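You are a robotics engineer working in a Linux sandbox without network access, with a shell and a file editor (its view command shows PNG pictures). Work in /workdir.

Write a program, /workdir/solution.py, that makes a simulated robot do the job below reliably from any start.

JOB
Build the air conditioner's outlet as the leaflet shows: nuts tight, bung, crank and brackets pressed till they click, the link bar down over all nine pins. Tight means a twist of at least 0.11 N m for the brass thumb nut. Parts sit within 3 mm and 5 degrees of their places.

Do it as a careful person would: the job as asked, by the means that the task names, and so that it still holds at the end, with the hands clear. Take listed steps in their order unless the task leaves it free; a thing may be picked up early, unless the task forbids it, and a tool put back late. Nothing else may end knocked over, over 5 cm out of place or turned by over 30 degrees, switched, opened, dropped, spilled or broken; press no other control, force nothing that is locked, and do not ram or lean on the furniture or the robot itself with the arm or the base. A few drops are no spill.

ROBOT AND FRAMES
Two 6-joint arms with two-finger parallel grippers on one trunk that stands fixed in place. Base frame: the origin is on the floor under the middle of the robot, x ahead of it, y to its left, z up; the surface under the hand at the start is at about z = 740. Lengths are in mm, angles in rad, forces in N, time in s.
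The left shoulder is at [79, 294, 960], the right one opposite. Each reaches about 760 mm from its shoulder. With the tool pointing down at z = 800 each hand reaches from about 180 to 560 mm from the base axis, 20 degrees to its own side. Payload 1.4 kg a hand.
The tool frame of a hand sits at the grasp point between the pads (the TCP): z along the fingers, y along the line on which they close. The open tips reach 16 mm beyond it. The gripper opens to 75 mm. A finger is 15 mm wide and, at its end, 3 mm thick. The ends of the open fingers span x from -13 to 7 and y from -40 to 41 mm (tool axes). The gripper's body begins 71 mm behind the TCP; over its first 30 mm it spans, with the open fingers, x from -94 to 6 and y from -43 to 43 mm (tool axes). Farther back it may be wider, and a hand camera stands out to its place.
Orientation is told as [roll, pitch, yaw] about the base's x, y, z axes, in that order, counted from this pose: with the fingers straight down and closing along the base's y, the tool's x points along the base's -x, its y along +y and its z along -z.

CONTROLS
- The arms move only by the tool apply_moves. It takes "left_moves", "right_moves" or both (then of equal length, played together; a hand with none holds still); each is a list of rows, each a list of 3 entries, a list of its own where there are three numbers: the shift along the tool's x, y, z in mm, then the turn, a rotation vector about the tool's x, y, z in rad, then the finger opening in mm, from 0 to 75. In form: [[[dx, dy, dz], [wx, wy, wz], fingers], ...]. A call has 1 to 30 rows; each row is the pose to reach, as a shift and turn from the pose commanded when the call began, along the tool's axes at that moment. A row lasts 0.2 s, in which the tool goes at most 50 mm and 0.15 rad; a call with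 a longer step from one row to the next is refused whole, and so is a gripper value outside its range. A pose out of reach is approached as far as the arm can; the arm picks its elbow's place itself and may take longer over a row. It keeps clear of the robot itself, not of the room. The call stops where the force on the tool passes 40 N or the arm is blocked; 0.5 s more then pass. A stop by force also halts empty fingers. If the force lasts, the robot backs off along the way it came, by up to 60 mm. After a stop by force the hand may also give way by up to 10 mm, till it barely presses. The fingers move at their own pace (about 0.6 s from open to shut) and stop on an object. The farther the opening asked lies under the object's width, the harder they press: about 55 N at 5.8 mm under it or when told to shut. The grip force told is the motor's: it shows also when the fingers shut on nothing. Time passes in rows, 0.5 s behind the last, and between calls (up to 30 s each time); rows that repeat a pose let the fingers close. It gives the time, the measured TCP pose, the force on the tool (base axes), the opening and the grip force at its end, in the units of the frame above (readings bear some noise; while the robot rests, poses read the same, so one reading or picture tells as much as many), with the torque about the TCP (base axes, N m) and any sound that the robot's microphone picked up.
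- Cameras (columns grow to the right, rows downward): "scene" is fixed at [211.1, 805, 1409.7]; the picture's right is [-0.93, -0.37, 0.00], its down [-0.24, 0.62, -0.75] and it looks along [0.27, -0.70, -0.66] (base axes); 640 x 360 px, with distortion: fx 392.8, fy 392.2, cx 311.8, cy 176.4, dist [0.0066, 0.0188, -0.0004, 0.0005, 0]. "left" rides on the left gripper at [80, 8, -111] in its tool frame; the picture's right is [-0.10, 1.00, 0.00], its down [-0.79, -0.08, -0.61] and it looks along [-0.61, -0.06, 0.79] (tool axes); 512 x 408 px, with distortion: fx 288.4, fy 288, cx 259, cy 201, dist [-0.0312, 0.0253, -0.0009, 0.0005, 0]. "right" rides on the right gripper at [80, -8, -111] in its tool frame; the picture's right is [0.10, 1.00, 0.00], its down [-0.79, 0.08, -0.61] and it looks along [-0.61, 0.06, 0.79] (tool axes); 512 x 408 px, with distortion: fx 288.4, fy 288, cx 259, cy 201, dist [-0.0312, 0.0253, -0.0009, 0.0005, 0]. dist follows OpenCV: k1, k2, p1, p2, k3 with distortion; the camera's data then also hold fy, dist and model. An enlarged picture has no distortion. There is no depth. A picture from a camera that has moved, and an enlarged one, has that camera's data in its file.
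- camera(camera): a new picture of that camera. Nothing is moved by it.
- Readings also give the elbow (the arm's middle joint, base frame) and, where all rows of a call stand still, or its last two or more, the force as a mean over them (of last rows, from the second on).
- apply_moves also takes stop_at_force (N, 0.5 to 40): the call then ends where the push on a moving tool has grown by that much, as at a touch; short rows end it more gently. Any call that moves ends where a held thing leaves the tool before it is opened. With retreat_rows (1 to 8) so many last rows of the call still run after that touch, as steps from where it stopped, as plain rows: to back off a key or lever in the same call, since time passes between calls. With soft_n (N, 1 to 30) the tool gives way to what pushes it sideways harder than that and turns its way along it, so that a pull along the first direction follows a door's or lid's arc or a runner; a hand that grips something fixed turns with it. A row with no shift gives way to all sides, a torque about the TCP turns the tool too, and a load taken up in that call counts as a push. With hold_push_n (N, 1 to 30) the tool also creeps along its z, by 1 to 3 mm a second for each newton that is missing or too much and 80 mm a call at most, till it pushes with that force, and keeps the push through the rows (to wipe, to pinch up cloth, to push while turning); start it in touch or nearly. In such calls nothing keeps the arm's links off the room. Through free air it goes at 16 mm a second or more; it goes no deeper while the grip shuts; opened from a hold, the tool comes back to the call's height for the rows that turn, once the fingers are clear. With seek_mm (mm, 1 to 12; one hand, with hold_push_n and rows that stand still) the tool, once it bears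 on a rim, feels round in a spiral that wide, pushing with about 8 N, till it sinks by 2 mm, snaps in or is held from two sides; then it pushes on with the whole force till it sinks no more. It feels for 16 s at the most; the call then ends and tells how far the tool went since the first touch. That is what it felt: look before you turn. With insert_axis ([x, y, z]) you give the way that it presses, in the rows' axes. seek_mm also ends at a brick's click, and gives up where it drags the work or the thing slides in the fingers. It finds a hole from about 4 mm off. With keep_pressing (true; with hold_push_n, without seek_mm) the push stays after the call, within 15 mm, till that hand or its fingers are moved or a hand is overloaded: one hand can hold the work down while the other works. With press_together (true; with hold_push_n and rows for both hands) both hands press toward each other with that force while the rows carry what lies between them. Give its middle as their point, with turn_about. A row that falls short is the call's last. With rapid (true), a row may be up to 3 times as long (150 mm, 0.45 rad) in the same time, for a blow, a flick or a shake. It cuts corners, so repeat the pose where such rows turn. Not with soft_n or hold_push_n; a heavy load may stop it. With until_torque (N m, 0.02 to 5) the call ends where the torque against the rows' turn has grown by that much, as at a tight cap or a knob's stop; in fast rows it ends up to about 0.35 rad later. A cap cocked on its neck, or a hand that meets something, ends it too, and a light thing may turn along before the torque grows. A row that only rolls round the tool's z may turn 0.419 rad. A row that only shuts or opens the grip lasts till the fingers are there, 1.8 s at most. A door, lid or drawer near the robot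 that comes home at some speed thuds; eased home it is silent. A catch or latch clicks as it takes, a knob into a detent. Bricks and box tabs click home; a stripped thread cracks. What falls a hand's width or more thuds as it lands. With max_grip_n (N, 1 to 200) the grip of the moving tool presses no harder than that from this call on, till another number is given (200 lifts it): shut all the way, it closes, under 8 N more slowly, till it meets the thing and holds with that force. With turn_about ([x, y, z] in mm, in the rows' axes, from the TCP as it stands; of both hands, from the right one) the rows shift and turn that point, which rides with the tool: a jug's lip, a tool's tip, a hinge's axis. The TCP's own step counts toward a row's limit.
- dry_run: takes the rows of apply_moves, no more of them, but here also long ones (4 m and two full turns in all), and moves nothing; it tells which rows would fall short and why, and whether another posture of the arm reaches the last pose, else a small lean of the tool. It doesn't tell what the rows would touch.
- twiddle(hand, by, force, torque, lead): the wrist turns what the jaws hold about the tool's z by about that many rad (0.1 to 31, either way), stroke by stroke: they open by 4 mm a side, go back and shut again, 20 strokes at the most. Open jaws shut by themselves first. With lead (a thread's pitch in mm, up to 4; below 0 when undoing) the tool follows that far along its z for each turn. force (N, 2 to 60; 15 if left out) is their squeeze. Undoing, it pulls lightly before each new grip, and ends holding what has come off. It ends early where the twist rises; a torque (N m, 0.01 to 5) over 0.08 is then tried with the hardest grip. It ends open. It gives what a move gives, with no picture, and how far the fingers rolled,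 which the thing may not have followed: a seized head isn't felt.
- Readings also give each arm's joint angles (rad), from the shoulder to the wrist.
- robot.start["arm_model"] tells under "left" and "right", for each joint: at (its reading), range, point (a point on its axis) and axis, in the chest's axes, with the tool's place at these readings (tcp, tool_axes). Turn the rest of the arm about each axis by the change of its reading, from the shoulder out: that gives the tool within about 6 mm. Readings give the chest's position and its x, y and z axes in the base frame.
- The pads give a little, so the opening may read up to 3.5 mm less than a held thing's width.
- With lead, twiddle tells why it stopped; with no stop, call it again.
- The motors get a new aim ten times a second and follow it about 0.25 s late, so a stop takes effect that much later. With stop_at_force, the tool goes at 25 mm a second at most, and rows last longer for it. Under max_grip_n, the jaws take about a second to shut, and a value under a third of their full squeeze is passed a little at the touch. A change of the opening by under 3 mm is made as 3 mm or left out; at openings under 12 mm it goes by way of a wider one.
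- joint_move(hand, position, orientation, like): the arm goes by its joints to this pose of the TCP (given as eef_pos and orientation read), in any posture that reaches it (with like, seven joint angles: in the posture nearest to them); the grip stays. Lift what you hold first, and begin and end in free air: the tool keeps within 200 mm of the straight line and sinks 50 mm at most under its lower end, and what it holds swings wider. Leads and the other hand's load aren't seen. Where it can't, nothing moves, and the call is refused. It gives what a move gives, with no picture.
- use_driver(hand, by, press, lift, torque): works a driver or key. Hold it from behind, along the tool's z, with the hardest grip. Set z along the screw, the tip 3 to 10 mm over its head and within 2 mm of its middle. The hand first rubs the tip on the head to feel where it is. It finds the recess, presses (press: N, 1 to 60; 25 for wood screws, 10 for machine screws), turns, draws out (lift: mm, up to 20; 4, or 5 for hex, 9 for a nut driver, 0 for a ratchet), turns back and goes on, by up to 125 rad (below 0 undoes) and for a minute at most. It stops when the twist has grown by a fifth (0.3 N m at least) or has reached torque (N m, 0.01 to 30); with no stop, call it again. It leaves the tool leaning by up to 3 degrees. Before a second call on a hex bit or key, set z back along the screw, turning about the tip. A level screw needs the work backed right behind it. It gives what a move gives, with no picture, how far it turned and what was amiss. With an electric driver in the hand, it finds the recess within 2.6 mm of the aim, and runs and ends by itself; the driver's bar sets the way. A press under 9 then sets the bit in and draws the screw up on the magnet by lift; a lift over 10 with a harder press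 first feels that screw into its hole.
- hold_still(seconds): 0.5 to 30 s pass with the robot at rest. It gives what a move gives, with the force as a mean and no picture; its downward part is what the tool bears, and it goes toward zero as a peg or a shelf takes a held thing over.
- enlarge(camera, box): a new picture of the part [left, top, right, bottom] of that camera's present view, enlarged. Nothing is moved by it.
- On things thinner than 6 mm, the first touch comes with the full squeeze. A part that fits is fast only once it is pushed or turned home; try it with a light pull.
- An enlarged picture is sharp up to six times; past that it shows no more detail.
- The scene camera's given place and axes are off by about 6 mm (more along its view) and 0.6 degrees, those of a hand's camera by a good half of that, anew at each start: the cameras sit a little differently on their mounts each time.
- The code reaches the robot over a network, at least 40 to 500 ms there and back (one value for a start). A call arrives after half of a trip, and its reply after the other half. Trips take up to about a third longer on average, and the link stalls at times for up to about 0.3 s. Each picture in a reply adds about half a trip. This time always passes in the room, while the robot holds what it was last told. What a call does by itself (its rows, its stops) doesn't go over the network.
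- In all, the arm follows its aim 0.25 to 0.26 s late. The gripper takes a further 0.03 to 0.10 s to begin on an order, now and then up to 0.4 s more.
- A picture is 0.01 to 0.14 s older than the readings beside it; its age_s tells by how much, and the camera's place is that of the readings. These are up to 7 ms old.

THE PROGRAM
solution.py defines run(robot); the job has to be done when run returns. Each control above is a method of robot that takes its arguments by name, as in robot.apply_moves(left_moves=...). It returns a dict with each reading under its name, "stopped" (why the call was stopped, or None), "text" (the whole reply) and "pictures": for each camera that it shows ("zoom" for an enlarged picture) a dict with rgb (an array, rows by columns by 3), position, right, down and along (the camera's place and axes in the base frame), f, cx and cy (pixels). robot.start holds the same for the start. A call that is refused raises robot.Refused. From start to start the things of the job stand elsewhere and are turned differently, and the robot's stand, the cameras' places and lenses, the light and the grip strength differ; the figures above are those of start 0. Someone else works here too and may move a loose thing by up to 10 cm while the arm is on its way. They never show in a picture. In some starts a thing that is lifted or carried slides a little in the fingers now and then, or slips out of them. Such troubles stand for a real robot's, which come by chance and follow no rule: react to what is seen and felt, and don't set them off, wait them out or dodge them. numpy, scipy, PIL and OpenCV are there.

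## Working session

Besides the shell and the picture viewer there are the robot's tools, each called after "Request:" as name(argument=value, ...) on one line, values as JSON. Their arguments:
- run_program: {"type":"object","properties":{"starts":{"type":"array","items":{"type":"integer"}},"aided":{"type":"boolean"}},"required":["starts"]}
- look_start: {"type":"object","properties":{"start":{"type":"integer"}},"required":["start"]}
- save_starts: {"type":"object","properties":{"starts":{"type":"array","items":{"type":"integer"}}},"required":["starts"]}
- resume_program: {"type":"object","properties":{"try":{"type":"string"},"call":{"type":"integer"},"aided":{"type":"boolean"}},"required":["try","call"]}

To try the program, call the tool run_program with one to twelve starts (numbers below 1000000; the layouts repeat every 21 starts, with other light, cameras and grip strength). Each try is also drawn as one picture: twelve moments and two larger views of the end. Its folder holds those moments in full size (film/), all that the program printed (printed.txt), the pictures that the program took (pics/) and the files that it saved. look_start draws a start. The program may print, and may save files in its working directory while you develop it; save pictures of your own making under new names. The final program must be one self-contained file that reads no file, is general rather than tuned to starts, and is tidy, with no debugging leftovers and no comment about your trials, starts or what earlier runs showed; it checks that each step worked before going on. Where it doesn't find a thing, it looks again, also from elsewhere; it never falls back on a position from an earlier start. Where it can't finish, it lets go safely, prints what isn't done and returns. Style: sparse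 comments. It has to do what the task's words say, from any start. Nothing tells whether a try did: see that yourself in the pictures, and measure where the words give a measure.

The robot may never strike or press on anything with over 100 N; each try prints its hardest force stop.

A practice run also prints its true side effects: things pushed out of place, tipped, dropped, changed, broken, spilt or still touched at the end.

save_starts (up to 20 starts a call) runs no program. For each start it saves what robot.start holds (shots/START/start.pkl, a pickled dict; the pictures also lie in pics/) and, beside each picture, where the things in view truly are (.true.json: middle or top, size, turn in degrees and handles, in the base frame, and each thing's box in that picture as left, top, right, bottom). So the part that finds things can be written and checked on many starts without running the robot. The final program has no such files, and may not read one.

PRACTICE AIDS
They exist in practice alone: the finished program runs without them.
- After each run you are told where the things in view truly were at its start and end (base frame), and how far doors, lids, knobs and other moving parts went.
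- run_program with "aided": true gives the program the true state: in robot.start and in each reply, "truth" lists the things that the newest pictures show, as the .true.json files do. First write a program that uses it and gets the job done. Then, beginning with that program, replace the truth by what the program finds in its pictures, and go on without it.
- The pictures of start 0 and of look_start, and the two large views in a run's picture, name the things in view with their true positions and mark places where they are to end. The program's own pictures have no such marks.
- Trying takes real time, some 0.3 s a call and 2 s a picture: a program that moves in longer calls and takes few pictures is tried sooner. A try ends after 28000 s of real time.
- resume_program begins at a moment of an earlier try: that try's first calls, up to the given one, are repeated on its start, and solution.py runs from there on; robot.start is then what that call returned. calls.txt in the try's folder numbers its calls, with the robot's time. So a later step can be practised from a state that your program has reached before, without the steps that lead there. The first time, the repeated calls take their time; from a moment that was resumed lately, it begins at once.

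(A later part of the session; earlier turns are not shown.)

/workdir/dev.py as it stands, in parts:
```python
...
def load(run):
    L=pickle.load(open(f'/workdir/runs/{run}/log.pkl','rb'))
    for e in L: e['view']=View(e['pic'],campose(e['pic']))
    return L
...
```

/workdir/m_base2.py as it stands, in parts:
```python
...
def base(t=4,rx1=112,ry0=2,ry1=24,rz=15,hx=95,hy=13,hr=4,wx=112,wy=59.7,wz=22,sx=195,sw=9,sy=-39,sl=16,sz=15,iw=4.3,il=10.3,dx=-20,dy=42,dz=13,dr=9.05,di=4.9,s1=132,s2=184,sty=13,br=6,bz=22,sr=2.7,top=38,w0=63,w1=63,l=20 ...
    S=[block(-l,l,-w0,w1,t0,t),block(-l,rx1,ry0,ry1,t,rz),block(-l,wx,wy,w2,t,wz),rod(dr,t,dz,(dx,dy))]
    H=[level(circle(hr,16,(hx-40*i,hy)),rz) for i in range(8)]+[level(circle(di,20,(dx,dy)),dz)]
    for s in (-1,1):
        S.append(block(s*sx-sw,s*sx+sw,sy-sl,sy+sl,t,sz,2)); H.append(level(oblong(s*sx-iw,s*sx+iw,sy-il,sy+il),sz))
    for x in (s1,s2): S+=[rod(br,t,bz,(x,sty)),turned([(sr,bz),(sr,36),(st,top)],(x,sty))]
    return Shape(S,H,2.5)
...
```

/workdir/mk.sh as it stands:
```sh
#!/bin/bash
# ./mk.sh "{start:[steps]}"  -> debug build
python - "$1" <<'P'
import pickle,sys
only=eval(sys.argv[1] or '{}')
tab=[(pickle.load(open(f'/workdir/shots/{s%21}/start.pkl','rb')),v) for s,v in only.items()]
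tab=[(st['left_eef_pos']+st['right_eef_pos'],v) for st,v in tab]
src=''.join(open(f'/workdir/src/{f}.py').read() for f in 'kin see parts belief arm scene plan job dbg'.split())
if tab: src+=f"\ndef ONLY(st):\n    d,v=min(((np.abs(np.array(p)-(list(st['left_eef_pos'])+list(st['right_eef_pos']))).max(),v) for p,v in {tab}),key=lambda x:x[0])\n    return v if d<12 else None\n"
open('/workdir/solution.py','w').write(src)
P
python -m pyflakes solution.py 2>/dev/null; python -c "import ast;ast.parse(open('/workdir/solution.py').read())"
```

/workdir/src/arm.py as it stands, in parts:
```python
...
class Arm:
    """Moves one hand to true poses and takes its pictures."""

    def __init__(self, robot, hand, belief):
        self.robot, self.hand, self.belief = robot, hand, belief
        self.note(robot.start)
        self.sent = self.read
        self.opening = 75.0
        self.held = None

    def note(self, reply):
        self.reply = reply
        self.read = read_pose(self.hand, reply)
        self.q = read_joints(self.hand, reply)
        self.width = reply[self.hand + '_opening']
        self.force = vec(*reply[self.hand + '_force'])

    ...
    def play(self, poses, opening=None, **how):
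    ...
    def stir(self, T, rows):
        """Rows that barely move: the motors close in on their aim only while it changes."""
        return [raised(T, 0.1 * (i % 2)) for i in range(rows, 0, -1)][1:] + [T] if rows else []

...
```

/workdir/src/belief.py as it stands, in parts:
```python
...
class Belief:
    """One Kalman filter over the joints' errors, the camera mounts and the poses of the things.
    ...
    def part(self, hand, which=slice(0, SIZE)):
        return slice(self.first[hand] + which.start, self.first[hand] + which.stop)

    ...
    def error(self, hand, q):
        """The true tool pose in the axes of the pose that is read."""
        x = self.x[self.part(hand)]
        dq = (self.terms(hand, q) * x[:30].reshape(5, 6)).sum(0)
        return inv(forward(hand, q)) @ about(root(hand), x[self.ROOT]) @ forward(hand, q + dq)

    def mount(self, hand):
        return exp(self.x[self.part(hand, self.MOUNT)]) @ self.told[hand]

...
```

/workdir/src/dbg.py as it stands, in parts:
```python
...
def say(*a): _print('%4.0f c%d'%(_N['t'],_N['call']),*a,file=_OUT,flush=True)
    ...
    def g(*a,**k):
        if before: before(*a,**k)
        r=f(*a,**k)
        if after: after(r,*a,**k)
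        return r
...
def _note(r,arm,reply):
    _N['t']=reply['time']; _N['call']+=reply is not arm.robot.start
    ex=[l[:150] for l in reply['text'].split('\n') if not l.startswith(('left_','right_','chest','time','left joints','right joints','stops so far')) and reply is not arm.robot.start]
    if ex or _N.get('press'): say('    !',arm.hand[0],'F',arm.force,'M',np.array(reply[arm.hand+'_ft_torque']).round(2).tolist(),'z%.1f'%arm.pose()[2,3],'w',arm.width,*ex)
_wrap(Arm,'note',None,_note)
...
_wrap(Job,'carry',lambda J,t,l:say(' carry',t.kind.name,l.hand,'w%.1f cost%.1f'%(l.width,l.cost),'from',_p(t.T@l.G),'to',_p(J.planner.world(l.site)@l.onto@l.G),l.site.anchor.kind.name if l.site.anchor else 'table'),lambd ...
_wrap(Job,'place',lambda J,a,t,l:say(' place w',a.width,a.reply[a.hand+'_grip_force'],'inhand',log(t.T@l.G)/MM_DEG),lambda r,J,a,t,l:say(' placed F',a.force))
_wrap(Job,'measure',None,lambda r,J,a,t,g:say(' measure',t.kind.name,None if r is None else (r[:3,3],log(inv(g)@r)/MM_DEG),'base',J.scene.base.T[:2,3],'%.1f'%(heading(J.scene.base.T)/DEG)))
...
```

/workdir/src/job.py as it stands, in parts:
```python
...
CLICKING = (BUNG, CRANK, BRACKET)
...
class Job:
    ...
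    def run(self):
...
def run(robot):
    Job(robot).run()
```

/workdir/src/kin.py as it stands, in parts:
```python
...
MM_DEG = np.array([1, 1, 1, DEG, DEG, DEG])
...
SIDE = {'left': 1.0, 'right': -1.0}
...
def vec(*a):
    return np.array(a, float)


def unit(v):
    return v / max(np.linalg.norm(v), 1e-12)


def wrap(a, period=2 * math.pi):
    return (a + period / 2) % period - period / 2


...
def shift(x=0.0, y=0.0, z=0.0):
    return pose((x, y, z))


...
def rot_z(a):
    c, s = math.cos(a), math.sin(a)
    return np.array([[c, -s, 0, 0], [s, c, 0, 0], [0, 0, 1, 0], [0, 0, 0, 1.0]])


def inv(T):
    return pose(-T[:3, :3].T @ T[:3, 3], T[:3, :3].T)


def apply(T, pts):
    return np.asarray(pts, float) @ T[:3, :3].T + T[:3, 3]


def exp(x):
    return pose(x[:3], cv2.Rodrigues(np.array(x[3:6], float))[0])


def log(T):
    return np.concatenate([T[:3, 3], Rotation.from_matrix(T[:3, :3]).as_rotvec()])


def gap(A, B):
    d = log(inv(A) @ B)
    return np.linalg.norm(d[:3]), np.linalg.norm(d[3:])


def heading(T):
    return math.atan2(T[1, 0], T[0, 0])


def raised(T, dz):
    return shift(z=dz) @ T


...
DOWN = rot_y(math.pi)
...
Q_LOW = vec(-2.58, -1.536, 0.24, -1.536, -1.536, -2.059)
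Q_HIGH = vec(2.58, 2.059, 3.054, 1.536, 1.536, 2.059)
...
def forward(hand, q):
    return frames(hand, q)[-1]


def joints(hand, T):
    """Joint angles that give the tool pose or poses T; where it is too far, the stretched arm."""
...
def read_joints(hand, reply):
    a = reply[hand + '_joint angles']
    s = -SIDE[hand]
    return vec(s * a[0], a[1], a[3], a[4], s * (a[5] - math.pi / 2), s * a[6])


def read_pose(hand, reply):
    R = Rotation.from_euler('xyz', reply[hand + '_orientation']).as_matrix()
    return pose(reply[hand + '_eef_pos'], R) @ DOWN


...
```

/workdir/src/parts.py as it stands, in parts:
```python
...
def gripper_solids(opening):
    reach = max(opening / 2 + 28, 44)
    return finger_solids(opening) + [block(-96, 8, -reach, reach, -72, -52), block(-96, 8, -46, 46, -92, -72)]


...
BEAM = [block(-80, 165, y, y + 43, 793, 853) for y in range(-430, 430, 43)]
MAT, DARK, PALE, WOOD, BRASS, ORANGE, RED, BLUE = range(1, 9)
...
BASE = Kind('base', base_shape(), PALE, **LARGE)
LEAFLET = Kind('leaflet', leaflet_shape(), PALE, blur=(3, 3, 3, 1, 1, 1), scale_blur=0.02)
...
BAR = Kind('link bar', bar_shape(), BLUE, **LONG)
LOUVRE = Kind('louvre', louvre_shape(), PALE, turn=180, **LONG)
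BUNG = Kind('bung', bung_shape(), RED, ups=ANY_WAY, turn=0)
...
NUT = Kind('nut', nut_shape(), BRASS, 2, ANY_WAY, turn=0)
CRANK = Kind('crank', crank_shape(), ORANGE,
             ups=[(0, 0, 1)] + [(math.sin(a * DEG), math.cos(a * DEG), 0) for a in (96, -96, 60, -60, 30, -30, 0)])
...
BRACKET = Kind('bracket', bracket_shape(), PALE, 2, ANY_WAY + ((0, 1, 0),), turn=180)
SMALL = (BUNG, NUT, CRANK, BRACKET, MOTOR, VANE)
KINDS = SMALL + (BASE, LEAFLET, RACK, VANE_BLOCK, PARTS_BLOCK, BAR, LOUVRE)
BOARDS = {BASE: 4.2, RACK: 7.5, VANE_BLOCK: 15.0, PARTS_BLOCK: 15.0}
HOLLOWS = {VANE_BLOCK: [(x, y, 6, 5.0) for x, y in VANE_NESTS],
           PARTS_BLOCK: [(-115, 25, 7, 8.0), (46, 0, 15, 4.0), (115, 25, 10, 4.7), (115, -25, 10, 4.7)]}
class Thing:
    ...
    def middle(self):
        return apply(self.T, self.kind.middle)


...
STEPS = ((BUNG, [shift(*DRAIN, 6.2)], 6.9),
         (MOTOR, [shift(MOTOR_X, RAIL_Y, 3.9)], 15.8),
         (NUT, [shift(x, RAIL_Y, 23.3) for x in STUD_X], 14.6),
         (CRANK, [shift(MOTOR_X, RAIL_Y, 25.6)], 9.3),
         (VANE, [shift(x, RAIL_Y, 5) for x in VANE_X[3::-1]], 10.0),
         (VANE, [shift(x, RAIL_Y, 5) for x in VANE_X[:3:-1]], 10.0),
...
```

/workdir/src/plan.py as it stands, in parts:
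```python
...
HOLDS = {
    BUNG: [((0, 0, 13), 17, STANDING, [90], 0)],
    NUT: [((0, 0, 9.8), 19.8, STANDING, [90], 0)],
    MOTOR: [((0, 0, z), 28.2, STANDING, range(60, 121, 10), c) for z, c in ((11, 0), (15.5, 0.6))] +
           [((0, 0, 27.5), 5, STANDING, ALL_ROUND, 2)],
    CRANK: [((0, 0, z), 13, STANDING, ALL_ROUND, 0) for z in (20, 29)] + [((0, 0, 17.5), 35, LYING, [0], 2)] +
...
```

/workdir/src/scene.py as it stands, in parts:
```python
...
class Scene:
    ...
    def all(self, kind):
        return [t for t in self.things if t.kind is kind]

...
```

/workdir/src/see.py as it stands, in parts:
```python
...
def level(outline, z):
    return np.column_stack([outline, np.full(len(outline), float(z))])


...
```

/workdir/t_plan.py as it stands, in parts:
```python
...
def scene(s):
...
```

Request:
run_program(starts=[18,1,5,8])

```text
start 18: the program ran to its end; ended at 0 s after 0 calls; force stops 0; side effects: none; picture: runs/017_start18/film.png
truly, at the start (base frame, mm): air outlet base middle [476.0, 100.0, 759.0], turned -90.0 degrees; vane middle [297.0, 408.0, 778.0], turned -94.0 degrees; vane middle [294.0, 364.0, 778.0], turned -94.0 degrees; vane middle [666.0, 516.0, 774.0], turned 65.0 degrees; vane middle [228.0, 292.0, 774.0], turned 8.0 degrees; vane middle [574.0, 246.0, 774.0], turned -37.0 degrees; vane middle [227.0, 442.0, 774.0], turned -28.0 degrees; vane middle [430.0, 502.0, 774.0], turned 33.0 degrees; vane middle [342.0, 500.0, 774.0], turned -140.0 degrees; swing motor middle [373.0, -288.0, 755.0], turned 178.0 degrees; link bar middle [266.0, 100.0, 763.0], turned -90.0 degrees; louvre middle [339.0, 100.0, 763.0], turned -90.0 degrees; drain bung middle [214.0, 78.0, 749.0], turned 73.0 degrees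; brass thumb nut middle [314.0, -286.0, 747.0], turned 133.0 degrees; brass thumb nut middle [386.0, -67.0, 747.0], turned 125.0 degrees; louvre bracket middle [488.0, -278.0, 746.0], turned 178.0 degrees
truly, at the end (base frame, mm): air outlet base middle [476.0, 100.0, 759.0], turned -90.0 degrees; vane middle [297.0, 408.0, 778.0], turned -94.0 degrees; vane middle [294.0, 364.0, 778.0], turned -94.0 degrees; vane middle [666.0, 516.0, 774.0], turned 65.0 degrees; vane middle [228.0, 292.0, 774.0], turned 8.0 degrees; vane middle [574.0, 246.0, 774.0], turned -37.0 degrees; vane middle [227.0, 442.0, 774.0], turned -28.0 degrees; vane middle [430.0, 502.0, 774.0], turned 33.0 degrees; vane middle [342.0, 500.0, 774.0], turned -140.0 degrees; swing motor middle [373.0, -288.0, 755.0], turned 178.0 degrees; link bar middle [266.0, 100.0, 763.0], turned -90.0 degrees; louvre middle [339.0, 100.0, 763.0], turned -90.0 degrees; drain bung middle [214.0, 78.0, 749.0], turned 73.0 degrees; brass thumb nut middle [314.0, -286.0, 747.0], turned 133.0 degrees; brass thumb nut middle [386.0, -67.0, 747.0], turned 125.0 degrees; louvre bracket middle [488.0, -278.0, 746.0], turned 178.0 degrees
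79, in travel
    if arm.swing(way[:-1]) and arm.swing(way[-1:], stir, opening):
       ~~~~~~~~~^^^^^^^^^^
  File "solution.py", line 933, in swing
    return self.play(poses + self.stir(poses[-1], stir), opening)
                                       ~~~~~^^^^
IndexError: list index out of range

start 1: the program ran to its end; ended at 0 s after 0 calls; force stops 0; side effects: none; picture: runs/017_start1/film.png
truly, at the start (base frame, mm): air outlet base middle [476.0, 100.0, 759.0], turned -90.0 degrees; vane middle [197.0, 376.0, 774.0], turned 48.0 degrees; vane middle [263.0, 511.0, 774.0], turned -168.0 degrees; vane middle [408.0, 532.0, 774.0], turned -53.0 degrees; vane middle [594.0, 266.0, 774.0], turned 128.0 degrees; vane middle [473.0, 544.0, 774.0], turned -166.0 degrees; vane middle [325.0, 531.0, 774.0], turned 13.0 degrees; vane middle [612.0, 364.0, 774.0], turned -116.0 degrees; vane middle [518.0, 378.0, 778.0], turned -90.0 degrees; swing motor middle [591.0, -148.0, 755.0], turned -120.0 degrees; link bar middle [283.0, 106.0, 763.0], turned -88.0 degrees; louvre middle [356.0, 109.0, 763.0], turned -88.0 degrees; drain bung middle [399.0, -277.0, 749.0], turned -98.0 degrees; brass thumb nut middle [481.0, -186.0, 762.0], turned 169.0 degrees; brass thumb nut middle [311.0, -156.0, 762.0], turned -171.0 degrees; louvre bracket middle [302.0, -291.0, 746.0], turned 61.0 degrees
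truly, at the end (base frame, mm): air outlet base middle [476.0, 100.0, 759.0], turned -90.0 degrees; vane middle [197.0, 376.0, 774.0], turned 48.0 degrees; vane middle [263.0, 511.0, 774.0], turned -168.0 degrees; vane middle [408.0, 532.0, 774.0], turned -53.0 degrees; vane middle [594.0, 266.0, 774.0], turned 128.0 degrees; vane middle [473.0, 544.0, 774.0], turned -166.0 degrees; vane middle [325.0, 531.0, 774.0], turned 13.0 degrees; vane middle [612.0, 364.0, 774.0], turned -116.0 degrees; vane middle [518.0, 378.0, 778.0], turned -90.0 degrees; swing motor middle [591.0, -148.0, 755.0], turned -120.0 degrees; link bar middle [283.0, 106.0, 763.0], turned -88.0 degrees; louvre middle [356.0, 109.0, 763.0], turned -88.0 degrees; drain bung middle [399.0, -277.0, 749.0], turned -98.0 degrees; brass thumb nut middle [481.0, -186.0, 762.0], turned 169.0 degrees; brass thumb nut middle [311.0, -156.0, 762.0], turned -171.0 degrees; louvre bracket middle [302.0, -291.0, 746.0], turned 61.0 degrees
79, in travel
    if arm.swing(way[:-1]) and arm.swing(way[-1:], stir, opening):
       ~~~~~~~~~^^^^^^^^^^
  File "solution.py", line 933, in swing
    return self.play(poses + self.stir(poses[-1], stir), opening)
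                                       ~~~~~^^^^
IndexError: list index out of range

start 5: the program ran to its end; ended at 0 s after 0 calls; force stops 0; side effects: none; picture: runs/017_start5/film.png
truly, at the start (base frame, mm): air outlet base middle [501.0, 59.0, 759.0], turned -96.0 degrees; vane middle [309.0, 457.0, 774.0], turned -47.0 degrees; vane middle [201.0, 201.0, 774.0], turned 0.0 degrees; vane middle [251.0, 260.0, 774.0], turned -79.0 degrees; vane middle [586.0, 436.0, 774.0], turned -81.0 degrees; vane middle [222.0, 460.0, 774.0], turned -19.0 degrees; vane middle [441.0, 462.0, 774.0], turned 143.0 degrees; vane middle [517.0, 362.0, 778.0], turned -90.0 degrees; vane middle [517.0, 318.0, 778.0], turned -90.0 degrees; swing motor middle [296.0, -328.0, 755.0], turned 31.0 degrees; link bar middle [252.0, 29.0, 763.0], turned -88.0 degrees; louvre middle [325.0, 32.0, 763.0], turned -88.0 degrees; drain bung middle [205.0, -94.0, 749.0], turned 86.0 degrees; brass thumb nut middle [588.0, -261.0, 747.0], turned -126.0 degrees; brass thumb nut middle [434.0, -314.0, 747.0], turned 134.0 degrees; louvre bracket middle [379.0, -170.0, 746.0], turned 110.0 degrees
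truly, at the end (base frame, mm): air outlet base middle [501.0, 59.0, 759.0], turned -96.0 degrees; vane middle [309.0, 457.0, 774.0], turned -47.0 degrees; vane middle [201.0, 201.0, 774.0], turned 0.0 degrees; vane middle [251.0, 260.0, 774.0], turned -79.0 degrees; vane middle [586.0, 436.0, 774.0], turned -81.0 degrees; vane middle [222.0, 460.0, 774.0], turned -19.0 degrees; vane middle [441.0, 462.0, 774.0], turned 143.0 degrees; vane middle [517.0, 362.0, 778.0], turned -90.0 degrees; vane middle [517.0, 318.0, 778.0], turned -90.0 degrees; swing motor middle [296.0, -328.0, 755.0], turned 31.0 degrees; link bar middle [252.0, 29.0, 763.0], turned -88.0 degrees; louvre middle [325.0, 32.0, 763.0], turned -88.0 degrees; drain bung middle [205.0, -94.0, 749.0], turned 86.0 degrees; brass thumb nut middle [588.0, -261.0, 747.0], turned -126.0 degrees; brass thumb nut middle [434.0, -314.0, 747.0], turned 134.0 degrees; louvre bracket middle [379.0, -170.0, 746.0], turned 110.0 degrees
79, in travel
    if arm.swing(way[:-1]) and arm.swing(way[-1:], stir, opening):
       ~~~~~~~~~^^^^^^^^^^
  File "solution.py", line 933, in swing
    return self.play(poses + self.stir(poses[-1], stir), opening)
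                                       ~~~~~^^^^
IndexError: list index out of range

start 8: the program ran to its end; ended at 0 s after 0 calls; force stops 0; side effects: none; picture: runs/017_start8/film.png
truly, at the start (base frame, mm): air outlet base middle [472.0, 30.0, 759.0], turned -88.0 degrees; vane middle [272.0, 462.0, 774.0], turned -134.0 degrees; vane middle [217.0, 97.0, 774.0], turned 12.0 degrees; vane middle [582.0, 216.0, 774.0], turned -162.0 degrees; vane middle [342.0, 466.0, 774.0], turned -168.0 degrees; vane middle [604.0, 457.0, 774.0], turned -149.0 degrees; vane middle [535.0, 457.0, 774.0], turned -161.0 degrees; vane middle [215.0, 218.0, 774.0], turned -11.0 degrees; vane middle [610.0, 360.0, 774.0], turned 152.0 degrees; swing motor middle [234.0, -189.0, 755.0], turned 165.0 degrees; link bar middle [266.0, 50.0, 763.0], turned -90.0 degrees; louvre middle [339.0, 50.0, 763.0], turned -90.0 degrees; drain bung middle [570.0, -57.0, 749.0], turned -141.0 degrees; brass thumb nut middle [587.0, -8.0, 747.0], turned -6.0 degrees; brass thumb nut middle [471.0, -210.0, 762.0], turned -104.0 degrees; louvre bracket middle [240.0, -349.0, 746.0], turned 114.0 degrees
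truly, at the end (base frame, mm): air outlet base middle [472.0, 30.0, 759.0], turned -88.0 degrees; vane middle [272.0, 462.0, 774.0], turned -134.0 degrees; vane middle [217.0, 97.0, 774.0], turned 12.0 degrees; vane middle [582.0, 216.0, 774.0], turned -162.0 degrees; vane middle [342.0, 466.0, 774.0], turned -168.0 degrees; vane middle [604.0, 457.0, 774.0], turned -149.0 degrees; vane middle [535.0, 457.0, 774.0], turned -161.0 degrees; vane middle [215.0, 218.0, 774.0], turned -11.0 degrees; vane middle [610.0, 360.0, 774.0], turned 152.0 degrees; swing motor middle [234.0, -189.0, 755.0], turned 165.0 degrees; link bar middle [266.0, 50.0, 763.0], turned -90.0 degrees; louvre middle [339.0, 50.0, 763.0], turned -90.0 degrees; drain bung middle [570.0, -57.0, 749.0], turned -141.0 degrees; brass thumb nut middle [587.0, -8.0, 747.0], turned -6.0 degrees; brass thumb nut middle [471.0, -210.0, 762.0], turned -104.0 degrees; louvre bracket middle [240.0, -349.0, 746.0], turned 114.0 degrees
79, in travel
    if arm.swing(way[:-1]) and arm.swing(way[-1:], stir, opening):
       ~~~~~~~~~^^^^^^^^^^
  File "solution.py", line 933, in swing
    return self.play(poses + self.stir(poses[-1], stir), opening)
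                                       ~~~~~^^^^
IndexError: list index out of range
```

```bash
cd /workdir && python - <<'E'
s=open('src/arm.py').read()
s=s.replace("return self.play(poses + self.stir(poses[-1], stir), opening)","return not poses or self.play(poses + self.stir(poses[-1], stir), opening)")
open('src/arm.py','w').write(s)
E
cat > mock.py <<'E'
"""python mock.py start [steps] [trouble]: crude stand-in for the robot, to shake out logic errors"""
import sys,os,pickle
os.environ['OMP_NUM_THREADS']='1'
START=int(sys.argv[1]); STEPSEL=eval(sys.argv[2]) if len(sys.argv)>2 else None; TROUBLE=float(sys.argv[3]) if len(sys.argv)>3 else 0
sys.argv=sys.argv[:1]
import t_plan
S0=t_plan.scene(START%21 if START%21<20 else 0); LAY=[(t.kind.name,t.T) for t in S0.things]; OUTL=S0.outline
d=f'/tmp/mock{START}'; os.system(f'rm -rf {d}'); os.makedirs(d); os.chdir(d)
exec(compile(''.join(open(f'/workdir/src/{f}.py').read() for f in 'kin see parts belief arm scene plan job dbg'.split()),'all.py','exec'))
open('all.py','w').write(''.join(open(f'/workdir/src/{f}.py').read() for f in 'kin see parts belief arm scene plan job dbg'.split()))
cv2.setNumThreads(1)
RGB={PALE:(215,215,212),DARK:(34,34,36),WOOD:(150,105,62),BRASS:(190,150,45),ORANGE:(230,110,20),RED:(190,30,30),BLUE:(30,90,190)}
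def ONLY(st): return STEPSEL
class Mock:
    class Refused(Exception): pass
    def __init__(s):
        s.rng=np.random.default_rng(START); st=pickle.load(open(f'/workdir/shots/{START%21}/start.pkl','rb')); K={k.name:k for k in KINDS}
        s.things=[Thing(K[n],T) for n,T in LAY]; s.base=[t for t in s.things if t.kind is BASE][0]
        s.base.T=shift(*s.base.T[:2,3],740)@rot_z(heading(s.base.T))
        s.B=Belief(st); s.B.x=s.B.x+.7*np.linalg.cholesky(s.B.P+1e-14*np.eye(84))@s.rng.standard_normal(84)
        for h in SIDE: s.B.x[s.B.part(h,Belief.LOCAL)]=0
        s.T={h:read_pose(h,st) for h in SIDE}; s.op={h:75. for h in SIDE}; s.held={h:None for h in SIDE}; s.F={h:np.zeros(3) for h in SIDE}; s.t=0; s.pic0=st['pictures']; s.cmd=dict(s.T)
        s.start=dict(s.reply(),pictures=st['pictures'])
    def true(s,h): return s.T[h]@s.B.error(h,joints(h,s.T[h]))
    def reply(s,stopped=None,extra=''):
        r=dict(time=s.t,stopped=stopped,text='time'+extra)
        for h in SIDE:
            q=joints(h,s.T[h]); g=-SIDE[h]
            r.update({h+'_eef_pos':s.T[h][:3,3].tolist(),h+'_orientation':Rotation.from_matrix((s.T[h]@DOWN)[:3,:3]).as_euler('xyz').tolist(),h+'_force':s.F[h].tolist(),h+'_ft_torque':[0,0,0],h+'_opening':s.op[h],h+'_grip_force':0,h+'_joint angles':[g*q[0],q[1],0,q[2],q[3],g*q[4]+math.pi/2,g*q[5]]})
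        return r
    def seat(s,t):
        for k,seats,e in STEPS0:
            for z in seats:
                if k is t.kind and np.linalg.norm((t.T-s.base.T@z)[:2,3])<2.5: return s.base.T@z
    def floor(s,t):
        z=s.seat(t)
        if z is not None: return z[2,3]-t.T[2,3]+getattr(t,'up',{NUT:5.8,BUNG:3,CRANK:3,BRACKET:3}.get(t.kind,0))
        if t.kind in(BAR,LOUVRE): return 758-t.T[2,3]
        f=740
        for b in s.things:
            if b.kind in BOARDS:
                p=apply(inv(b.T),t.middle() if t.T[2,2]<.9 else t.T[:3,3])
                if (np.abs(p)<b.kind.high)[:2].all(): f=740+min([BOARDS[b.kind]]+[z for x,y,r,z in HOLLOWS.get(b.kind,()) if math.hypot(p[0]-x,p[1]-y)<r])
        return f-apply(t.T,t.kind.shape.corners)[:,2].min()
    def apply_moves(s,left_moves=None,right_moves=None,until_torque=None,**k):
        h='left' if left_moves else 'right'; rows=left_moves or right_moves; assert 0<len(rows)<=30; A=s.cmd[h]; prev=A; s.t+=.7; extra=''
        for d,w,op in rows:
            T=A@exp(np.r_[d,w]); g=gap(prev,T); assert g[0]<=50 and g[1]<=.15 and 0<=op<=75,('refused',g); prev=T; s.t+=.2
            q=joints(h,T); s.cmd[h]=T; old=s.true(h); s.T[h]=forward(h,np.clip(q,Q_LOW,Q_HIGH)); s.F[h]=np.zeros(3); t=s.held[h]
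            if gap(s.T[h],T)[0]>2: say('MOCK short',gap(s.T[h],T)); s.cmd[h]=s.T[h]
            if t:
                t.T=s.true(h)@t.G; pen=s.floor(t)
                if t.kind is NUT and s.seat(t) is not None and pen>-1 and until_torque:
                    t.up=getattr(t,'up',5.8)+wrap(heading(s.true(h))-heading(old))/2/math.pi
                    if t.up<0: t.up=0; return s.reply('torque','\nstopped: torque')
                elif pen>0:
                    s.F[h]=vec(0,0,pen*5); t.T=raised(t.T,pen); s.T[h]=raised(s.T[h],pen*.5)
                    if pen>4 and t.kind in CLICKING and s.seat(t) is not None and not hasattr(t,'up'): t.up=0; extra='\nsound: a click'
                elif pen<-30 and s.rng.random()<TROUBLE/100:
                    if s.rng.random()<.5: say('MOCK slide'); t.G=exp(vec(1,0,1,0,.04,0)*s.rng.normal(size=6))@t.G
                    else:
                        say('MOCK drop'); t.T=shift(*t.T[:2,3],800)@rot_z(s.rng.random()*6)@t.kind.rests[min(1,len(t.kind.rests)-1)] if t.kind in SMALL else t.T; t.T=raised(t.T,s.floor(t)); s.held[h]=None; s.op[h]=0; return s.reply('left','\nstopped: the thing left')
            if t and op>s.op[h]+1: t.T=raised(t.T,s.floor(t)); s.held[h]=t=None
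            if not t:
                if op<s.op[h]:
                    for c in s.things:
                        if c.kind in HOLDS and np.linalg.norm(c.middle()-s.true(h)[:3,3])<c.kind.radius+20:
                            p=apply(inv(s.true(h))@c.T,c.kind.shape.points); p=p[(np.abs(p[:,1])<s.op[h]/2+1)&(p[:,2]<15.5)&(p[:,2]>-11)&(p[:,0]<7)&(p[:,0]>np.interp(p[:,2],(-11,16),(-26,-5)))]
                            if len(p) and np.ptp(p[:,1])>op: c.G=shift(y=-(p[:,1].max()+p[:,1].min())/2)@inv(s.true(h))@c.T; c.T=s.true(h)@c.G; s.held[h]=c; op=np.ptp(p[:,1])-1.6; break
                    if s.held[h] is None and op<30 and TROUBLE==0 and op==0: say('MOCK shut on nothing')
                s.op[h]=op
        if not s.held[h] and s.rng.random()<TROUBLE/60:
            c=min((c for c in s.things if c.kind in SMALL and s.seat(c) is None),key=lambda c:gap(c.T,s.T[h])[0],default=None)
            if c and 90<gap(c.T,s.T[h])[0]<250: a=s.rng.random()*6.3; c.T=shift(70*math.cos(a),70*math.sin(a))@c.T; c.T=raised(c.T,s.floor(c)); say('MOCK moved',c.kind.name,c.T[:3,3])
        return s.reply(None,extra)
    def camera(s,camera): return dict(pictures={camera:s.render(camera,(0,0,512,408))})
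    def enlarge(s,camera,box): return dict(pictures={'zoom':s.render(camera,box)})
    def render(s,h,box):
        p0=s.pic0[h]; k=512/(box[2]-box[0]); f=p0['f']*k; c=(vec(p0['cx'],p0['cy'])-box[:2])*k; W=s.true(h); C=inv(W@s.B.mount(h)); im=np.full((816,1024,3),120,np.uint8)
        def poly(P,col):
            if P[:,2].min()<8:
                out=[]
                for a,b in zip(P,np.roll(P,-1,0)):
                    if a[2]>=8: out.append(a)
                    if (a[2]>=8)!=(b[2]>=8): out.append(a+(b-a)*(8-a[2])/(b[2]-a[2]))
                P=np.array(out)
            if len(P)>2: cv2.fillConvexPoly(im,np.int32(np.clip(((P[:,:2]/P[:,2:]*f+c)*2-.5),-6e4,6e4)*8),col,cv2.LINE_8,3)
        def solid(rings,T,col):
            R=apply(C@T,np.array(rings)); mid=R.mean((0,1))
            u=R[...,:2]/np.maximum(R[...,2:],8)*f+c
            if (u.max((0,1))<0).any() or (u.min((0,1))>(512,408)).any(): return
            N=np.roll(R,-1,1); faces=[R[0],R[-1]]+list(np.stack([R[:-1],N[:-1],N[1:],R[1:]],2).reshape(-1,4,3))
            for P in faces:
                n=np.cross(P[len(P)//2]-P[0],P[-len(P)//4]-P[len(P)//4]); n=unit(n)*np.sign(n@(P.mean(0)-mid))
                if n@P[0]<0: poly(P,[x*(.72+.28*(C[:3,:3].T@n)@vec(-.3,.3,.9)) for x in col])
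        poly(apply(C,level(OUTL,740)),(85,120,100)); eye=inv(C)[:3,3]; items=[]
        for t in s.things:
            for i,r in enumerate(t.kind.shape.solids):
                m=apply(t.T,np.mean(r,(0,1))); low=t.kind is LEAFLET or t.kind in BOARDS and (i==0 or np.ptp(np.array(r)[...,:2],axis=(0,1)).max()>25)
                items.append((m[2]-1e3*low,r,t.T,RGB[t.kind.colour],None))
            if t.kind.shape.rim.any():
                E=t.kind.shape.edges; E=E[E[:,12]>0]; a=0
                for b in range(len(E)):
                    if np.allclose(E[b,3:6],E[a,:3]):
                        if (t.T[:3,:3]@E[a,6:9])@(eye-t.T[:3,3])>0: items.append((apply(t.T,E[a,:3])[2]+.1-1e3*(t.kind in BOARDS and len(E[a:b])!=19),None,t.T,[x*.4 for x in RGB[t.kind.colour]],E[a:b+1,:3]))
                        a=min(b+1,len(E)-1)
        items+=[(3000,r,np.eye(4),(25,25,25),None) for r in BEAM]+[(2000+i,r,W,(22,22,24),None) for i,r in enumerate(gripper_solids(s.op[h])[:6])]
        for z,r,T,col,hole in sorted(items,key=lambda i:i[0]): solid(r,T,col) if hole is None else poly(apply(C@T,hole),col)
        im=cv2.resize(im,(512,408),interpolation=cv2.INTER_AREA)+s.rng.normal(0,1.5,(408,512,3)); R=s.T[h]@s.B.told[h]
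        return dict(rgb=np.clip(im,0,255).astype(np.uint8),position=R[:3,3],right=R[:3,0],down=R[:3,1],along=R[:3,2],f=f,cx=c[0],cy=c[1])
STEPS0=STEPS
R=Mock(); run(R)
say('TRUE',[(t.kind.name,(log(inv(R.seat(t))@t.T)/MM_DEG).round(1).tolist()) for t in R.things if R.seat(t) is not None])
E
(timeout 500 python mock.py 18 "[0,1,2]" & timeout 500 python mock.py 8 "[7,8]"; wait); tail -n 30 /tmp/mock18/out.txt | cut -c1-200; tail -n 12 /tmp/mock8/out.txt | cut -c1-200
```

```text
again: the bung does not lie as it did
again: the bung does not lie as it did
 567 c348     v127 see base 0.83/211 s0 [ 0.2 -0.1  0.2 -0.  -0.  -0. ] 
 567 c349     v128 see base 0.89/124 s0 [-0.2  0.1 -0.1  0.   0.   0. ] 
 567 c349     v128 see nut 1.00/66 s0 [-0.  -0.3  0.1  0.1  0.2  0. ] 
 567 c349  measure nut (array([184.2,  13. ,  25.4]), array([ 0.2, -0. ,  0.1, -0.1,  0.1, -0. ])) base [476.9  99.8] -90.4
 575 c352    turn {'until_torque': 0.09} True 26 F [0. 0. 0.] M [0, 0, 0] w 18.204279063688027 0 yaw-60
 584 c356     v129 see base 0.83/210 s0 [ 0.1 -0.1  0.1 -0.  -0.  -0. ] 
 584 c357     v130 see base 0.90/123 s1 [-0.2  0.1 -0.1  0.   0.   0. ] 
 584 c357     v130 see nut 1.00/66 s0 [ 0.1 -0.6  0.  -0.1  0.1  0. ] 
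 584 c357  measure nut (array([184.6,  13.1,  24.8]), array([ 0.6,  0.1, -0.1, -0.1, -0.1,  0. ])) base [476.9  99.8] -90.4
 592 c360    turn {'until_torque': 0.09} True 26 F [0. 0. 0.] M [0, 0, 0] w 18.20874243251867 0 yaw-60
 600 c364     v131 see base 0.83/210 s0 [ 0.2 -0.   0.1 -0.  -0.  -0. ] 
 600 c365     v132 see base 0.89/122 s0 [-0.2  0.  -0.1  0.   0.   0. ] 
 600 c365     v132 see nut 1.00/66 s0 [-0.1 -0.3  0.1  0.1  0.1  0. ] 
 600 c365  measure nut (array([184.2,  12.9,  24.4]), array([ 0.2, -0.1,  0.1, -0.1,  0.1,  0. ])) base [477.   99.8] -90.4
 609 c368    turn {'until_torque': 0.09} True 26 F [0. 0. 0.] M [0, 0, 0] w 18.20466052096787 0 yaw-60
 617 c372     v133 see base 0.83/210 s0 [ 0.1 -0.   0.1 -0.  -0.  -0. ] 
 617 c373     v134 see base 0.89/122 s0 [-0.1  0.  -0.1  0.   0.   0. ] 
 617 c373     v134 see nut 1.00/61 s0 [ 0.2 -0.7  0.1 -0.2  0.1  0. ] 
 617 c373  measure nut (array([184.6,  13.2,  23.9]), array([ 0.6,  0.2,  0. , -0.1, -0.2,  0. ])) base [476.9  99.8] -90.4
 624 c376     ! r F [0. 0. 0.] M [0, 0, 0] z781.9 w 18.208560254352392 stopped: torque
 624 c376    turn {'until_torque': 0.09} False 26 F [0. 0. 0.] M [0, 0, 0] w 18.208560254352392 0 yaw9
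 626 c378     ! r F [0. 0. 0.] M [0, 0, 0] z782.2 w 18.208560254352392 stopped: torque
 626 c378    turn {'until_torque': 0.2} False 24 F [0. 0. 0.] M [0, 0, 0] w 18.208560254352392 0 yaw7
 629 c381     v135 see base 0.76/186 s0 [ 0.1  0.1 -0.1 -0.1  0.1 -0. ] 
 629 c382     v136 see base 1.00/53 s0 [-0.1  0.1 -0.  -0.  -0.  -0. ] 
 629 c382     v136 see nut 1.00/68 s0 [-0.7 -0.2 -0.1 -0.1  0.   0. ] 
 629 c382  measure nut (array([184.2,  12.4,  23.7]), array([ 0.2, -0.6, -0.2, -0. , -0.1, -0. ])) base [477.4 100.2] -90.5
 629 c382 FITTED nut True base [477.4 100.2 739.9] y-90 t0
 634 c384 END cpu84
 634 c384 TRUE [('motor', [-0.2, 0.1, 0.0, -0.1, 0.1, -0.1]), ('nut', [0.2, -0.4, 0.0, -0.1, 0.1, 82.7]), ('nut', [-0.0, 0.1, 0.0, -0.1, 0.2, 83.0])]
 249 c180    misfit [ 0.1 14.5 14.8] [ 0. -0.] F [array([0., 0., 0.])]
 251 c182     v75 see base 0.65/128 s0 [-0.1  0.   0.1 -0.1  0.1 -0. ] 
 251 c182     v75 held louvre 1.00/59 s0 [-0. -0.  0. -0.  0.  0.] 
 251 c182    misfit [0.2 7.7 8.4] [ 0.  -0.1] F [array([0., 0., 0.])]
 253 c183  placed F [0.  0.  4.6]
 257 c186     v76 see base 0.65/116 s0 [-0.   0.  -0.1 -0.   0.   0. ] 
 257 c187     v77 see base 0.65/116 s0 [ 0. -0. -0. -0.  0. -0.] 
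 257 c187     v77 see louvre 1.00/85 s0 [ 0.   0.   1.3 -0.   0.   0. ] 
 257 c187  measure louvre (array([  0. , -39. ,  28.7]), array([-0. , -0. ,  1.2,  0. ,  0. ,  0. ])) base [471.6  19.1] -88.1
 257 c187 FITTED louvre True base [471.6  19.1 739.9] y-88 t0
 263 c189 END cpu73
 263 c189 TRUE [('louvre', [0.5, 0.1, 0.0, -0.4, -0.7, -179.9])]
```

```bash
cd /workdir && grep -A22 "FIT bung" /tmp/mock18/out.txt | cut -c1-180; grep -E "PRINT|FIT|carry|MOCK" /tmp/mock8/out.txt | cut -c1-180 | head -20; ./mk.sh "{18:[0,1,2],1:[1,3],5:[4,5],8:[7,8]}"
```

```text
  69 c51 FIT bung [-20.   42.    6.2] cpu41
  75 c55     v28 see bung 1.00/64 s0 [ 0.  -0.   0.2 -0.   0.  -0. ] 
  75 c55   examine bung True [213.9  77.7 740. ] y-0 t0 w1.55
  75 c55  carry bung left w17.0 cost4.7 from [214.9  77.7 765.5] y180 t0 to [517.1 120.6 771.6] y-90 t0 base
  77 c57     v29 see bung 0.45/59 s0 [-0.  -0.1 -0.  -0.1 -0.  -0. ] BAD
  77 c57 PRINT again: the bung does not lie as it did
  79 c60     v31 see bung 1.00/64 s0 [ 0.  -0.   0.2  0.   0.  -0. ] 
  79 c60   examine bung True [213.9  77.7 740. ] y-0 t0 w1.55
  79 c60  carry bung left w17.0 cost4.7 from [214.9  77.7 765.5] y180 t0 to [517.1 120.6 771.6] y-90 t0 base
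  81 c62     v32 see bung 0.46/59 s0 [-0.  -0.1 -0.  -0.1 -0.   0. ] BAD
  81 c62 PRINT again: the bung does not lie as it did
  82 c65     v34 see bung 1.00/64 s0 [ 0.  -0.   0.2  0.   0.  -0. ] 
  82 c65   examine bung True [213.9  77.7 740. ] y-0 t0 w1.55
  82 c65  carry bung left w17.0 cost4.7 from [216.9  77.7 767. ] y180 t0 to [514.9 117.5 773.1] y45 t0 base
  84 c67     v35 see bung 0.56/59 s0 [-0.1 -0.1  0.2 -0.1 -0.3 -0. ] 
  87 c69     v36 see bung 0.00/0 s0 [ 0.  0.  0.  0.  0. -0.] BAD
  90 c71     v37 see bung 0.00/0 s0 [ 0.  0.  0.  0.  0. -0.] BAD
  94 c75     v38 held bung 1.00/50 s0 [ 0.   0.1  0.3 -0.1  0.1  0.1] 
  94 c75  place w 15.40958851353164 0 inhand [ 0.1  0.1  0.1 -0.1  0.1  0.1]
 101 c78     v39 see base 0.66/342 s2 [ 0.7 -0.3  0.1  0.2 -0.1 -0.1] 
 101 c79     v40 see base 0.65/207 s2 [-0.2  0.1 -0.3 -0.1  0.1  0. ] 
 101 c79     v40 held bung 1.00/32 s0 [ 0.1  0.  -0.  -0.2  0.1 -0. ] 
 104 c81     v41 see base 0.62/132 s1 [-0.   0.1 -0.3  0.  -0.  -0. ] 
  69 c51 FIT bracket [-195.   -39.     4.7] cpu39
  73 c54  carry bracket left w38.3 cost13.4 from [ 220.7 -143.8  759.4] y-134 t10 to [469.4 329.3 774.4] y90 t10 table
 113 c78  carry bracket left w30.0 cost7.3 from [461.2 346.2 772.4] y120 t60 to [421.5 233.3 783.3] y-88 t30 base
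 149 c105 FITTED bracket True base [472.2  21.7 739.9] y-88 t0
 149 c105 FIT bracket [195.  -39.    4.7] cpu54
 155 c110  carry bracket right w30.0 cost14.3 from [ 237.4 -355.7  760.3] y113 t10 to [ 380.2 -267.7  775.5] y-120 t10 table
 186 c133  carry bracket right w30.0 cost9.0 from [ 389.2 -252.9  773. ] y-120 t30 to [ 439.9 -186.5  779.7] y-88 t60 base
 219 c160 FITTED bracket True base [471.2  18.4 739.9] y-88 t0
 219 c160 FIT louvre [  0.  -39.   27.5] cpu67
 230 c164  carry louvre left w42.0 cost2.5 from [338.6  39.8 767.6] y90 t1 to [432.   17.3 776.9] y92 t0 base
 257 c187 FITTED louvre True base [471.6  19.1 739.9] y-88 t0
```

Request:
run_program(starts=[18,1,5,8])

```text
start 18: the program ran to its end; ended at 884 s after 557 calls; force stops 0; side effects: none; picture: runs/018_start18/film.png
truly, at the start (base frame, mm): air outlet base middle [476.0, 100.0, 759.0], turned -90.0 degrees; vane middle [297.0, 408.0, 778.0], turned -94.0 degrees; vane middle [294.0, 364.0, 778.0], turned -94.0 degrees; vane middle [666.0, 516.0, 774.0], turned 65.0 degrees; vane middle [228.0, 292.0, 774.0], turned 8.0 degrees; vane middle [574.0, 246.0, 774.0], turned -37.0 degrees; vane middle [227.0, 442.0, 774.0], turned -28.0 degrees; vane middle [430.0, 502.0, 774.0], turned 33.0 degrees; vane middle [342.0, 500.0, 774.0], turned -140.0 degrees; swing motor middle [373.0, -288.0, 755.0], turned 178.0 degrees; link bar middle [266.0, 100.0, 763.0], turned -90.0 degrees; louvre middle [339.0, 100.0, 763.0], turned -90.0 degrees; drain bung middle [214.0, 78.0, 749.0], turned 73.0 degrees; brass thumb nut middle [314.0, -286.0, 747.0], turned 133.0 degrees; brass thumb nut middle [386.0, -67.0, 747.0], turned 125.0 degrees; louvre bracket middle [488.0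, -278.0, 746.0], turned 178.0 degrees
truly, at the end (base frame, mm): air outlet base middle [473.0, 101.0, 759.0], turned -91.0 degrees; vane middle [297.0, 408.0, 778.0], turned -94.0 degrees; vane middle [294.0, 364.0, 778.0], turned -94.0 degrees; vane middle [666.0, 516.0, 774.0], turned 65.0 degrees; vane middle [228.0, 292.0, 774.0], turned 8.0 degrees; vane middle [574.0, 246.0, 774.0], turned -37.0 degrees; vane middle [227.0, 442.0, 774.0], turned -28.0 degrees; vane middle [430.0, 502.0, 774.0], turned 33.0 degrees; vane middle [342.0, 500.0, 774.0], turned -140.0 degrees; swing motor middle [483.0, -58.0, 759.0], turned -90.0 degrees; link bar middle [266.0, 100.0, 763.0], turned -90.0 degrees; louvre middle [339.0, 100.0, 763.0], turned -90.0 degrees; drain bung middle [214.0, 78.0, 749.0], turned 73.0 degrees; brass thumb nut middle [484.0, -32.0, 789.0], turned 59.0 degrees; brass thumb nut middle [484.0, -32.0, 775.0], turned 48.0 degrees; louvre bracket middle [488.0, -278.0, 746.0], turned 178.0 degrees
again: the bung does not lie as it did
again: the bung does not lie as it did
again: the bung does not lie as it did
again: the bung does not lie as it did
again: the bung does not lie as it did
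again: the bung does not lie as it did
again: the bung does not lie as it did
again: the bung does not lie as it did
again: the bung does not lie as it did
again: the bung does not lie as it did
not done: bung
again: the nut does not go in
again: the nut is not where it seemed to be
again: the nut does not go in
again: the nut is not where it seemed to be
again: the nut is not where it seemed to be
again: the nut is not where it seemed to be
again: the nut is not where it seemed to be
again: the nut is not where it seemed to be
not done: nut
not done: nut

start 1: the program ran to its end; ended at 545 s after 331 calls; force stops 0; side effects: none; picture: runs/018_start1/film.png
truly, at the start (base frame, mm): air outlet base middle [476.0, 100.0, 759.0], turned -90.0 degrees; vane middle [197.0, 376.0, 774.0], turned 48.0 degrees; vane middle [263.0, 511.0, 774.0], turned -168.0 degrees; vane middle [408.0, 532.0, 774.0], turned -53.0 degrees; vane middle [594.0, 266.0, 774.0], turned 128.0 degrees; vane middle [473.0, 544.0, 774.0], turned -166.0 degrees; vane middle [325.0, 531.0, 774.0], turned 13.0 degrees; vane middle [612.0, 364.0, 774.0], turned -116.0 degrees; vane middle [518.0, 378.0, 778.0], turned -90.0 degrees; swing motor middle [591.0, -148.0, 755.0], turned -120.0 degrees; link bar middle [283.0, 106.0, 763.0], turned -88.0 degrees; louvre middle [356.0, 109.0, 763.0], turned -88.0 degrees; drain bung middle [399.0, -277.0, 749.0], turned -98.0 degrees; brass thumb nut middle [481.0, -186.0, 762.0], turned 169.0 degrees; brass thumb nut middle [311.0, -156.0, 762.0], turned -171.0 degrees; louvre bracket middle [302.0, -291.0, 746.0], turned 61.0 degrees
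truly, at the end (base frame, mm): air outlet base middle [476.0, 100.0, 759.0], turned -90.0 degrees; vane middle [197.0, 376.0, 774.0], turned 48.0 degrees; vane middle [224.0, 546.0, 745.0], turned -86.0 degrees; vane middle [408.0, 532.0, 774.0], turned -53.0 degrees; vane middle [594.0, 266.0, 774.0], turned 128.0 degrees; vane middle [325.0, 531.0, 774.0], turned 13.0 degrees; vane middle [612.0, 364.0, 774.0], turned -116.0 degrees; vane middle [518.0, 378.0, 778.0], turned -90.0 degrees; swing motor middle [489.0, -58.0, 759.0], turned -90.0 degrees; link bar middle [283.0, 106.0, 763.0], turned -88.0 degrees; louvre middle [356.0, 109.0, 763.0], turned -88.0 degrees; drain bung middle [399.0, -277.0, 749.0], turned -98.0 degrees; brass thumb nut middle [481.0, -186.0, 762.0], turned 169.0 degrees; brass thumb nut middle [311.0, -156.0, 762.0], turned -171.0 degrees; louvre bracket middle [302.0, -291.0, 746.0], turned 61.0 degrees; louvre bracket middle [448.0, -283.0, 746.0], turned -84.0 degrees
again: the crank is not where it seemed to be
again: the fingers did not close on the crank
again: the crank has left the fingers
again: the crank is not where it seemed to be
again: the crank does not go in

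start 5: the program ran to its end; ended at 530 s after 336 calls; force stops 0; side effects: none; picture: runs/018_start5/film.png
truly, at the start (base frame, mm): air outlet base middle [501.0, 59.0, 759.0], turned -96.0 degrees; vane middle [309.0, 457.0, 774.0], turned -47.0 degrees; vane middle [201.0, 201.0, 774.0], turned 0.0 degrees; vane middle [251.0, 260.0, 774.0], turned -79.0 degrees; vane middle [586.0, 436.0, 774.0], turned -81.0 degrees; vane middle [222.0, 460.0, 774.0], turned -19.0 degrees; vane middle [441.0, 462.0, 774.0], turned 143.0 degrees; vane middle [517.0, 362.0, 778.0], turned -90.0 degrees; vane middle [517.0, 318.0, 778.0], turned -90.0 degrees; swing motor middle [296.0, -328.0, 755.0], turned 31.0 degrees; link bar middle [252.0, 29.0, 763.0], turned -88.0 degrees; louvre middle [325.0, 32.0, 763.0], turned -88.0 degrees; drain bung middle [205.0, -94.0, 749.0], turned 86.0 degrees; brass thumb nut middle [588.0, -261.0, 747.0], turned -126.0 degrees; brass thumb nut middle [434.0, -314.0, 747.0], turned 134.0 degrees; louvre bracket middle [379.0, -170.0, 746.0], turned 110.0 degrees
truly, at the end (base frame, mm): air outlet base middle [500.0, 59.0, 759.0], turned -96.0 degrees; vane middle [531.0, 242.0, 777.0], turned -96.0 degrees; vane middle [514.0, 82.0, 777.0], turned -97.0 degrees; vane middle [510.0, 43.0, 777.0], turned -96.0 degrees; vane middle [527.0, 202.0, 777.0], turned -96.0 degrees; vane middle [506.0, 3.0, 777.0], turned -96.0 degrees; vane middle [522.0, 162.0, 777.0], turned -96.0 degrees; vane middle [518.0, 123.0, 777.0], turned -96.0 degrees; swing motor middle [296.0, -328.0, 755.0], turned 31.0 degrees; link bar middle [252.0, 29.0, 763.0], turned -88.0 degrees; louvre middle [325.0, 32.0, 763.0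], turned -88.0 degrees; drain bung middle [205.0, -94.0, 749.0], turned 86.0 degrees; brass thumb nut middle [588.0, -261.0, 747.0], turned -126.0 degrees; brass thumb nut middle [434.0, -314.0, 747.0], turned 134.0 degrees; louvre bracket middle [379.0, -170.0, 746.0], turned 110.0 degrees; louvre bracket middle [552.0, -335.0, 746.0], turned -138.0 degrees

start 8: the program ran to its end; ended at 806 s after 400 calls; force stops 1, the hardest at 54 N; side effects: none; picture: runs/018_start8/film.png
truly, at the start (base frame, mm): air outlet base middle [472.0, 30.0, 759.0], turned -88.0 degrees; vane middle [272.0, 462.0, 774.0], turned -134.0 degrees; vane middle [217.0, 97.0, 774.0], turned 12.0 degrees; vane middle [582.0, 216.0, 774.0], turned -162.0 degrees; vane middle [342.0, 466.0, 774.0], turned -168.0 degrees; vane middle [604.0, 457.0, 774.0], turned -149.0 degrees; vane middle [535.0, 457.0, 774.0], turned -161.0 degrees; vane middle [215.0, 218.0, 774.0], turned -11.0 degrees; vane middle [610.0, 360.0, 774.0], turned 152.0 degrees; swing motor middle [234.0, -189.0, 755.0], turned 165.0 degrees; link bar middle [266.0, 50.0, 763.0], turned -90.0 degrees; louvre middle [339.0, 50.0, 763.0], turned -90.0 degrees; drain bung middle [570.0, -57.0, 749.0], turned -141.0 degrees; brass thumb nut middle [587.0, -8.0, 747.0], turned -6.0 degrees; brass thumb nut middle [471.0, -210.0, 762.0], turned -104.0 degrees; louvre bracket middle [240.0, -349.0, 746.0], turned 114.0 degrees
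truly, at the end (base frame, mm): air outlet base middle [469.0, 27.0, 759.0], turned -87.0 degrees; vane middle [272.0, 462.0, 774.0], turned -134.0 degrees; vane middle [217.0, 97.0, 774.0], turned 12.0 degrees; vane middle [582.0, 216.0, 774.0], turned -162.0 degrees; vane middle [342.0, 466.0, 774.0], turned -168.0 degrees; vane middle [604.0, 457.0, 774.0], turned -149.0 degrees; vane middle [535.0, 457.0, 774.0], turned -161.0 degrees; vane middle [215.0, 218.0, 774.0], turned -11.0 degrees; vane middle [610.0, 360.0, 774.0], turned 152.0 degrees; swing motor middle [234.0, -189.0, 755.0], turned 165.0 degrees; link bar middle [264.0, 52.0, 763.0], turned -91.0 degrees; louvre middle [430.0, 23.0, 765.0], turned -87.0 degrees; drain bung middle [570.0, -57.0, 749.0], turned -141.0 degrees; brass thumb nut middle [587.0, -8.0, 747.0], turned -6.0 degrees; brass thumb nut middle [471.0, -210.0, 762.0], turned -104.0 degrees; louvre bracket middle [420.0, 220.0, 762.0], turned -87.0 degrees
again: the bracket does not show in its place
again: the bracket is not where it seemed to be
again: the fingers did not close on the bracket
again: the fingers did not close on the bracket
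again: the fingers did not close on the bracket
again: the fingers did not close on the bracket
again: the fingers did not close on the bracket
again: the fingers did not close on the bracket
again: the fingers did not close on the bracket
again: the fingers did not close on the bracket
not done: bracket
again: the fingers did not close on the bracket
again: the fingers did not close on the bracket
again: the fingers did not close on the bracket
again: the fingers did not close on the bracket
again: no grip reaches the bracket and its place
again: no grip reaches the bracket and its place
again: the fingers did not close on the bracket
again: the fingers did not close on the bracket
again: the fingers did not close on the bracket
again: the fingers did not close on the bracket
not done: bracket
```

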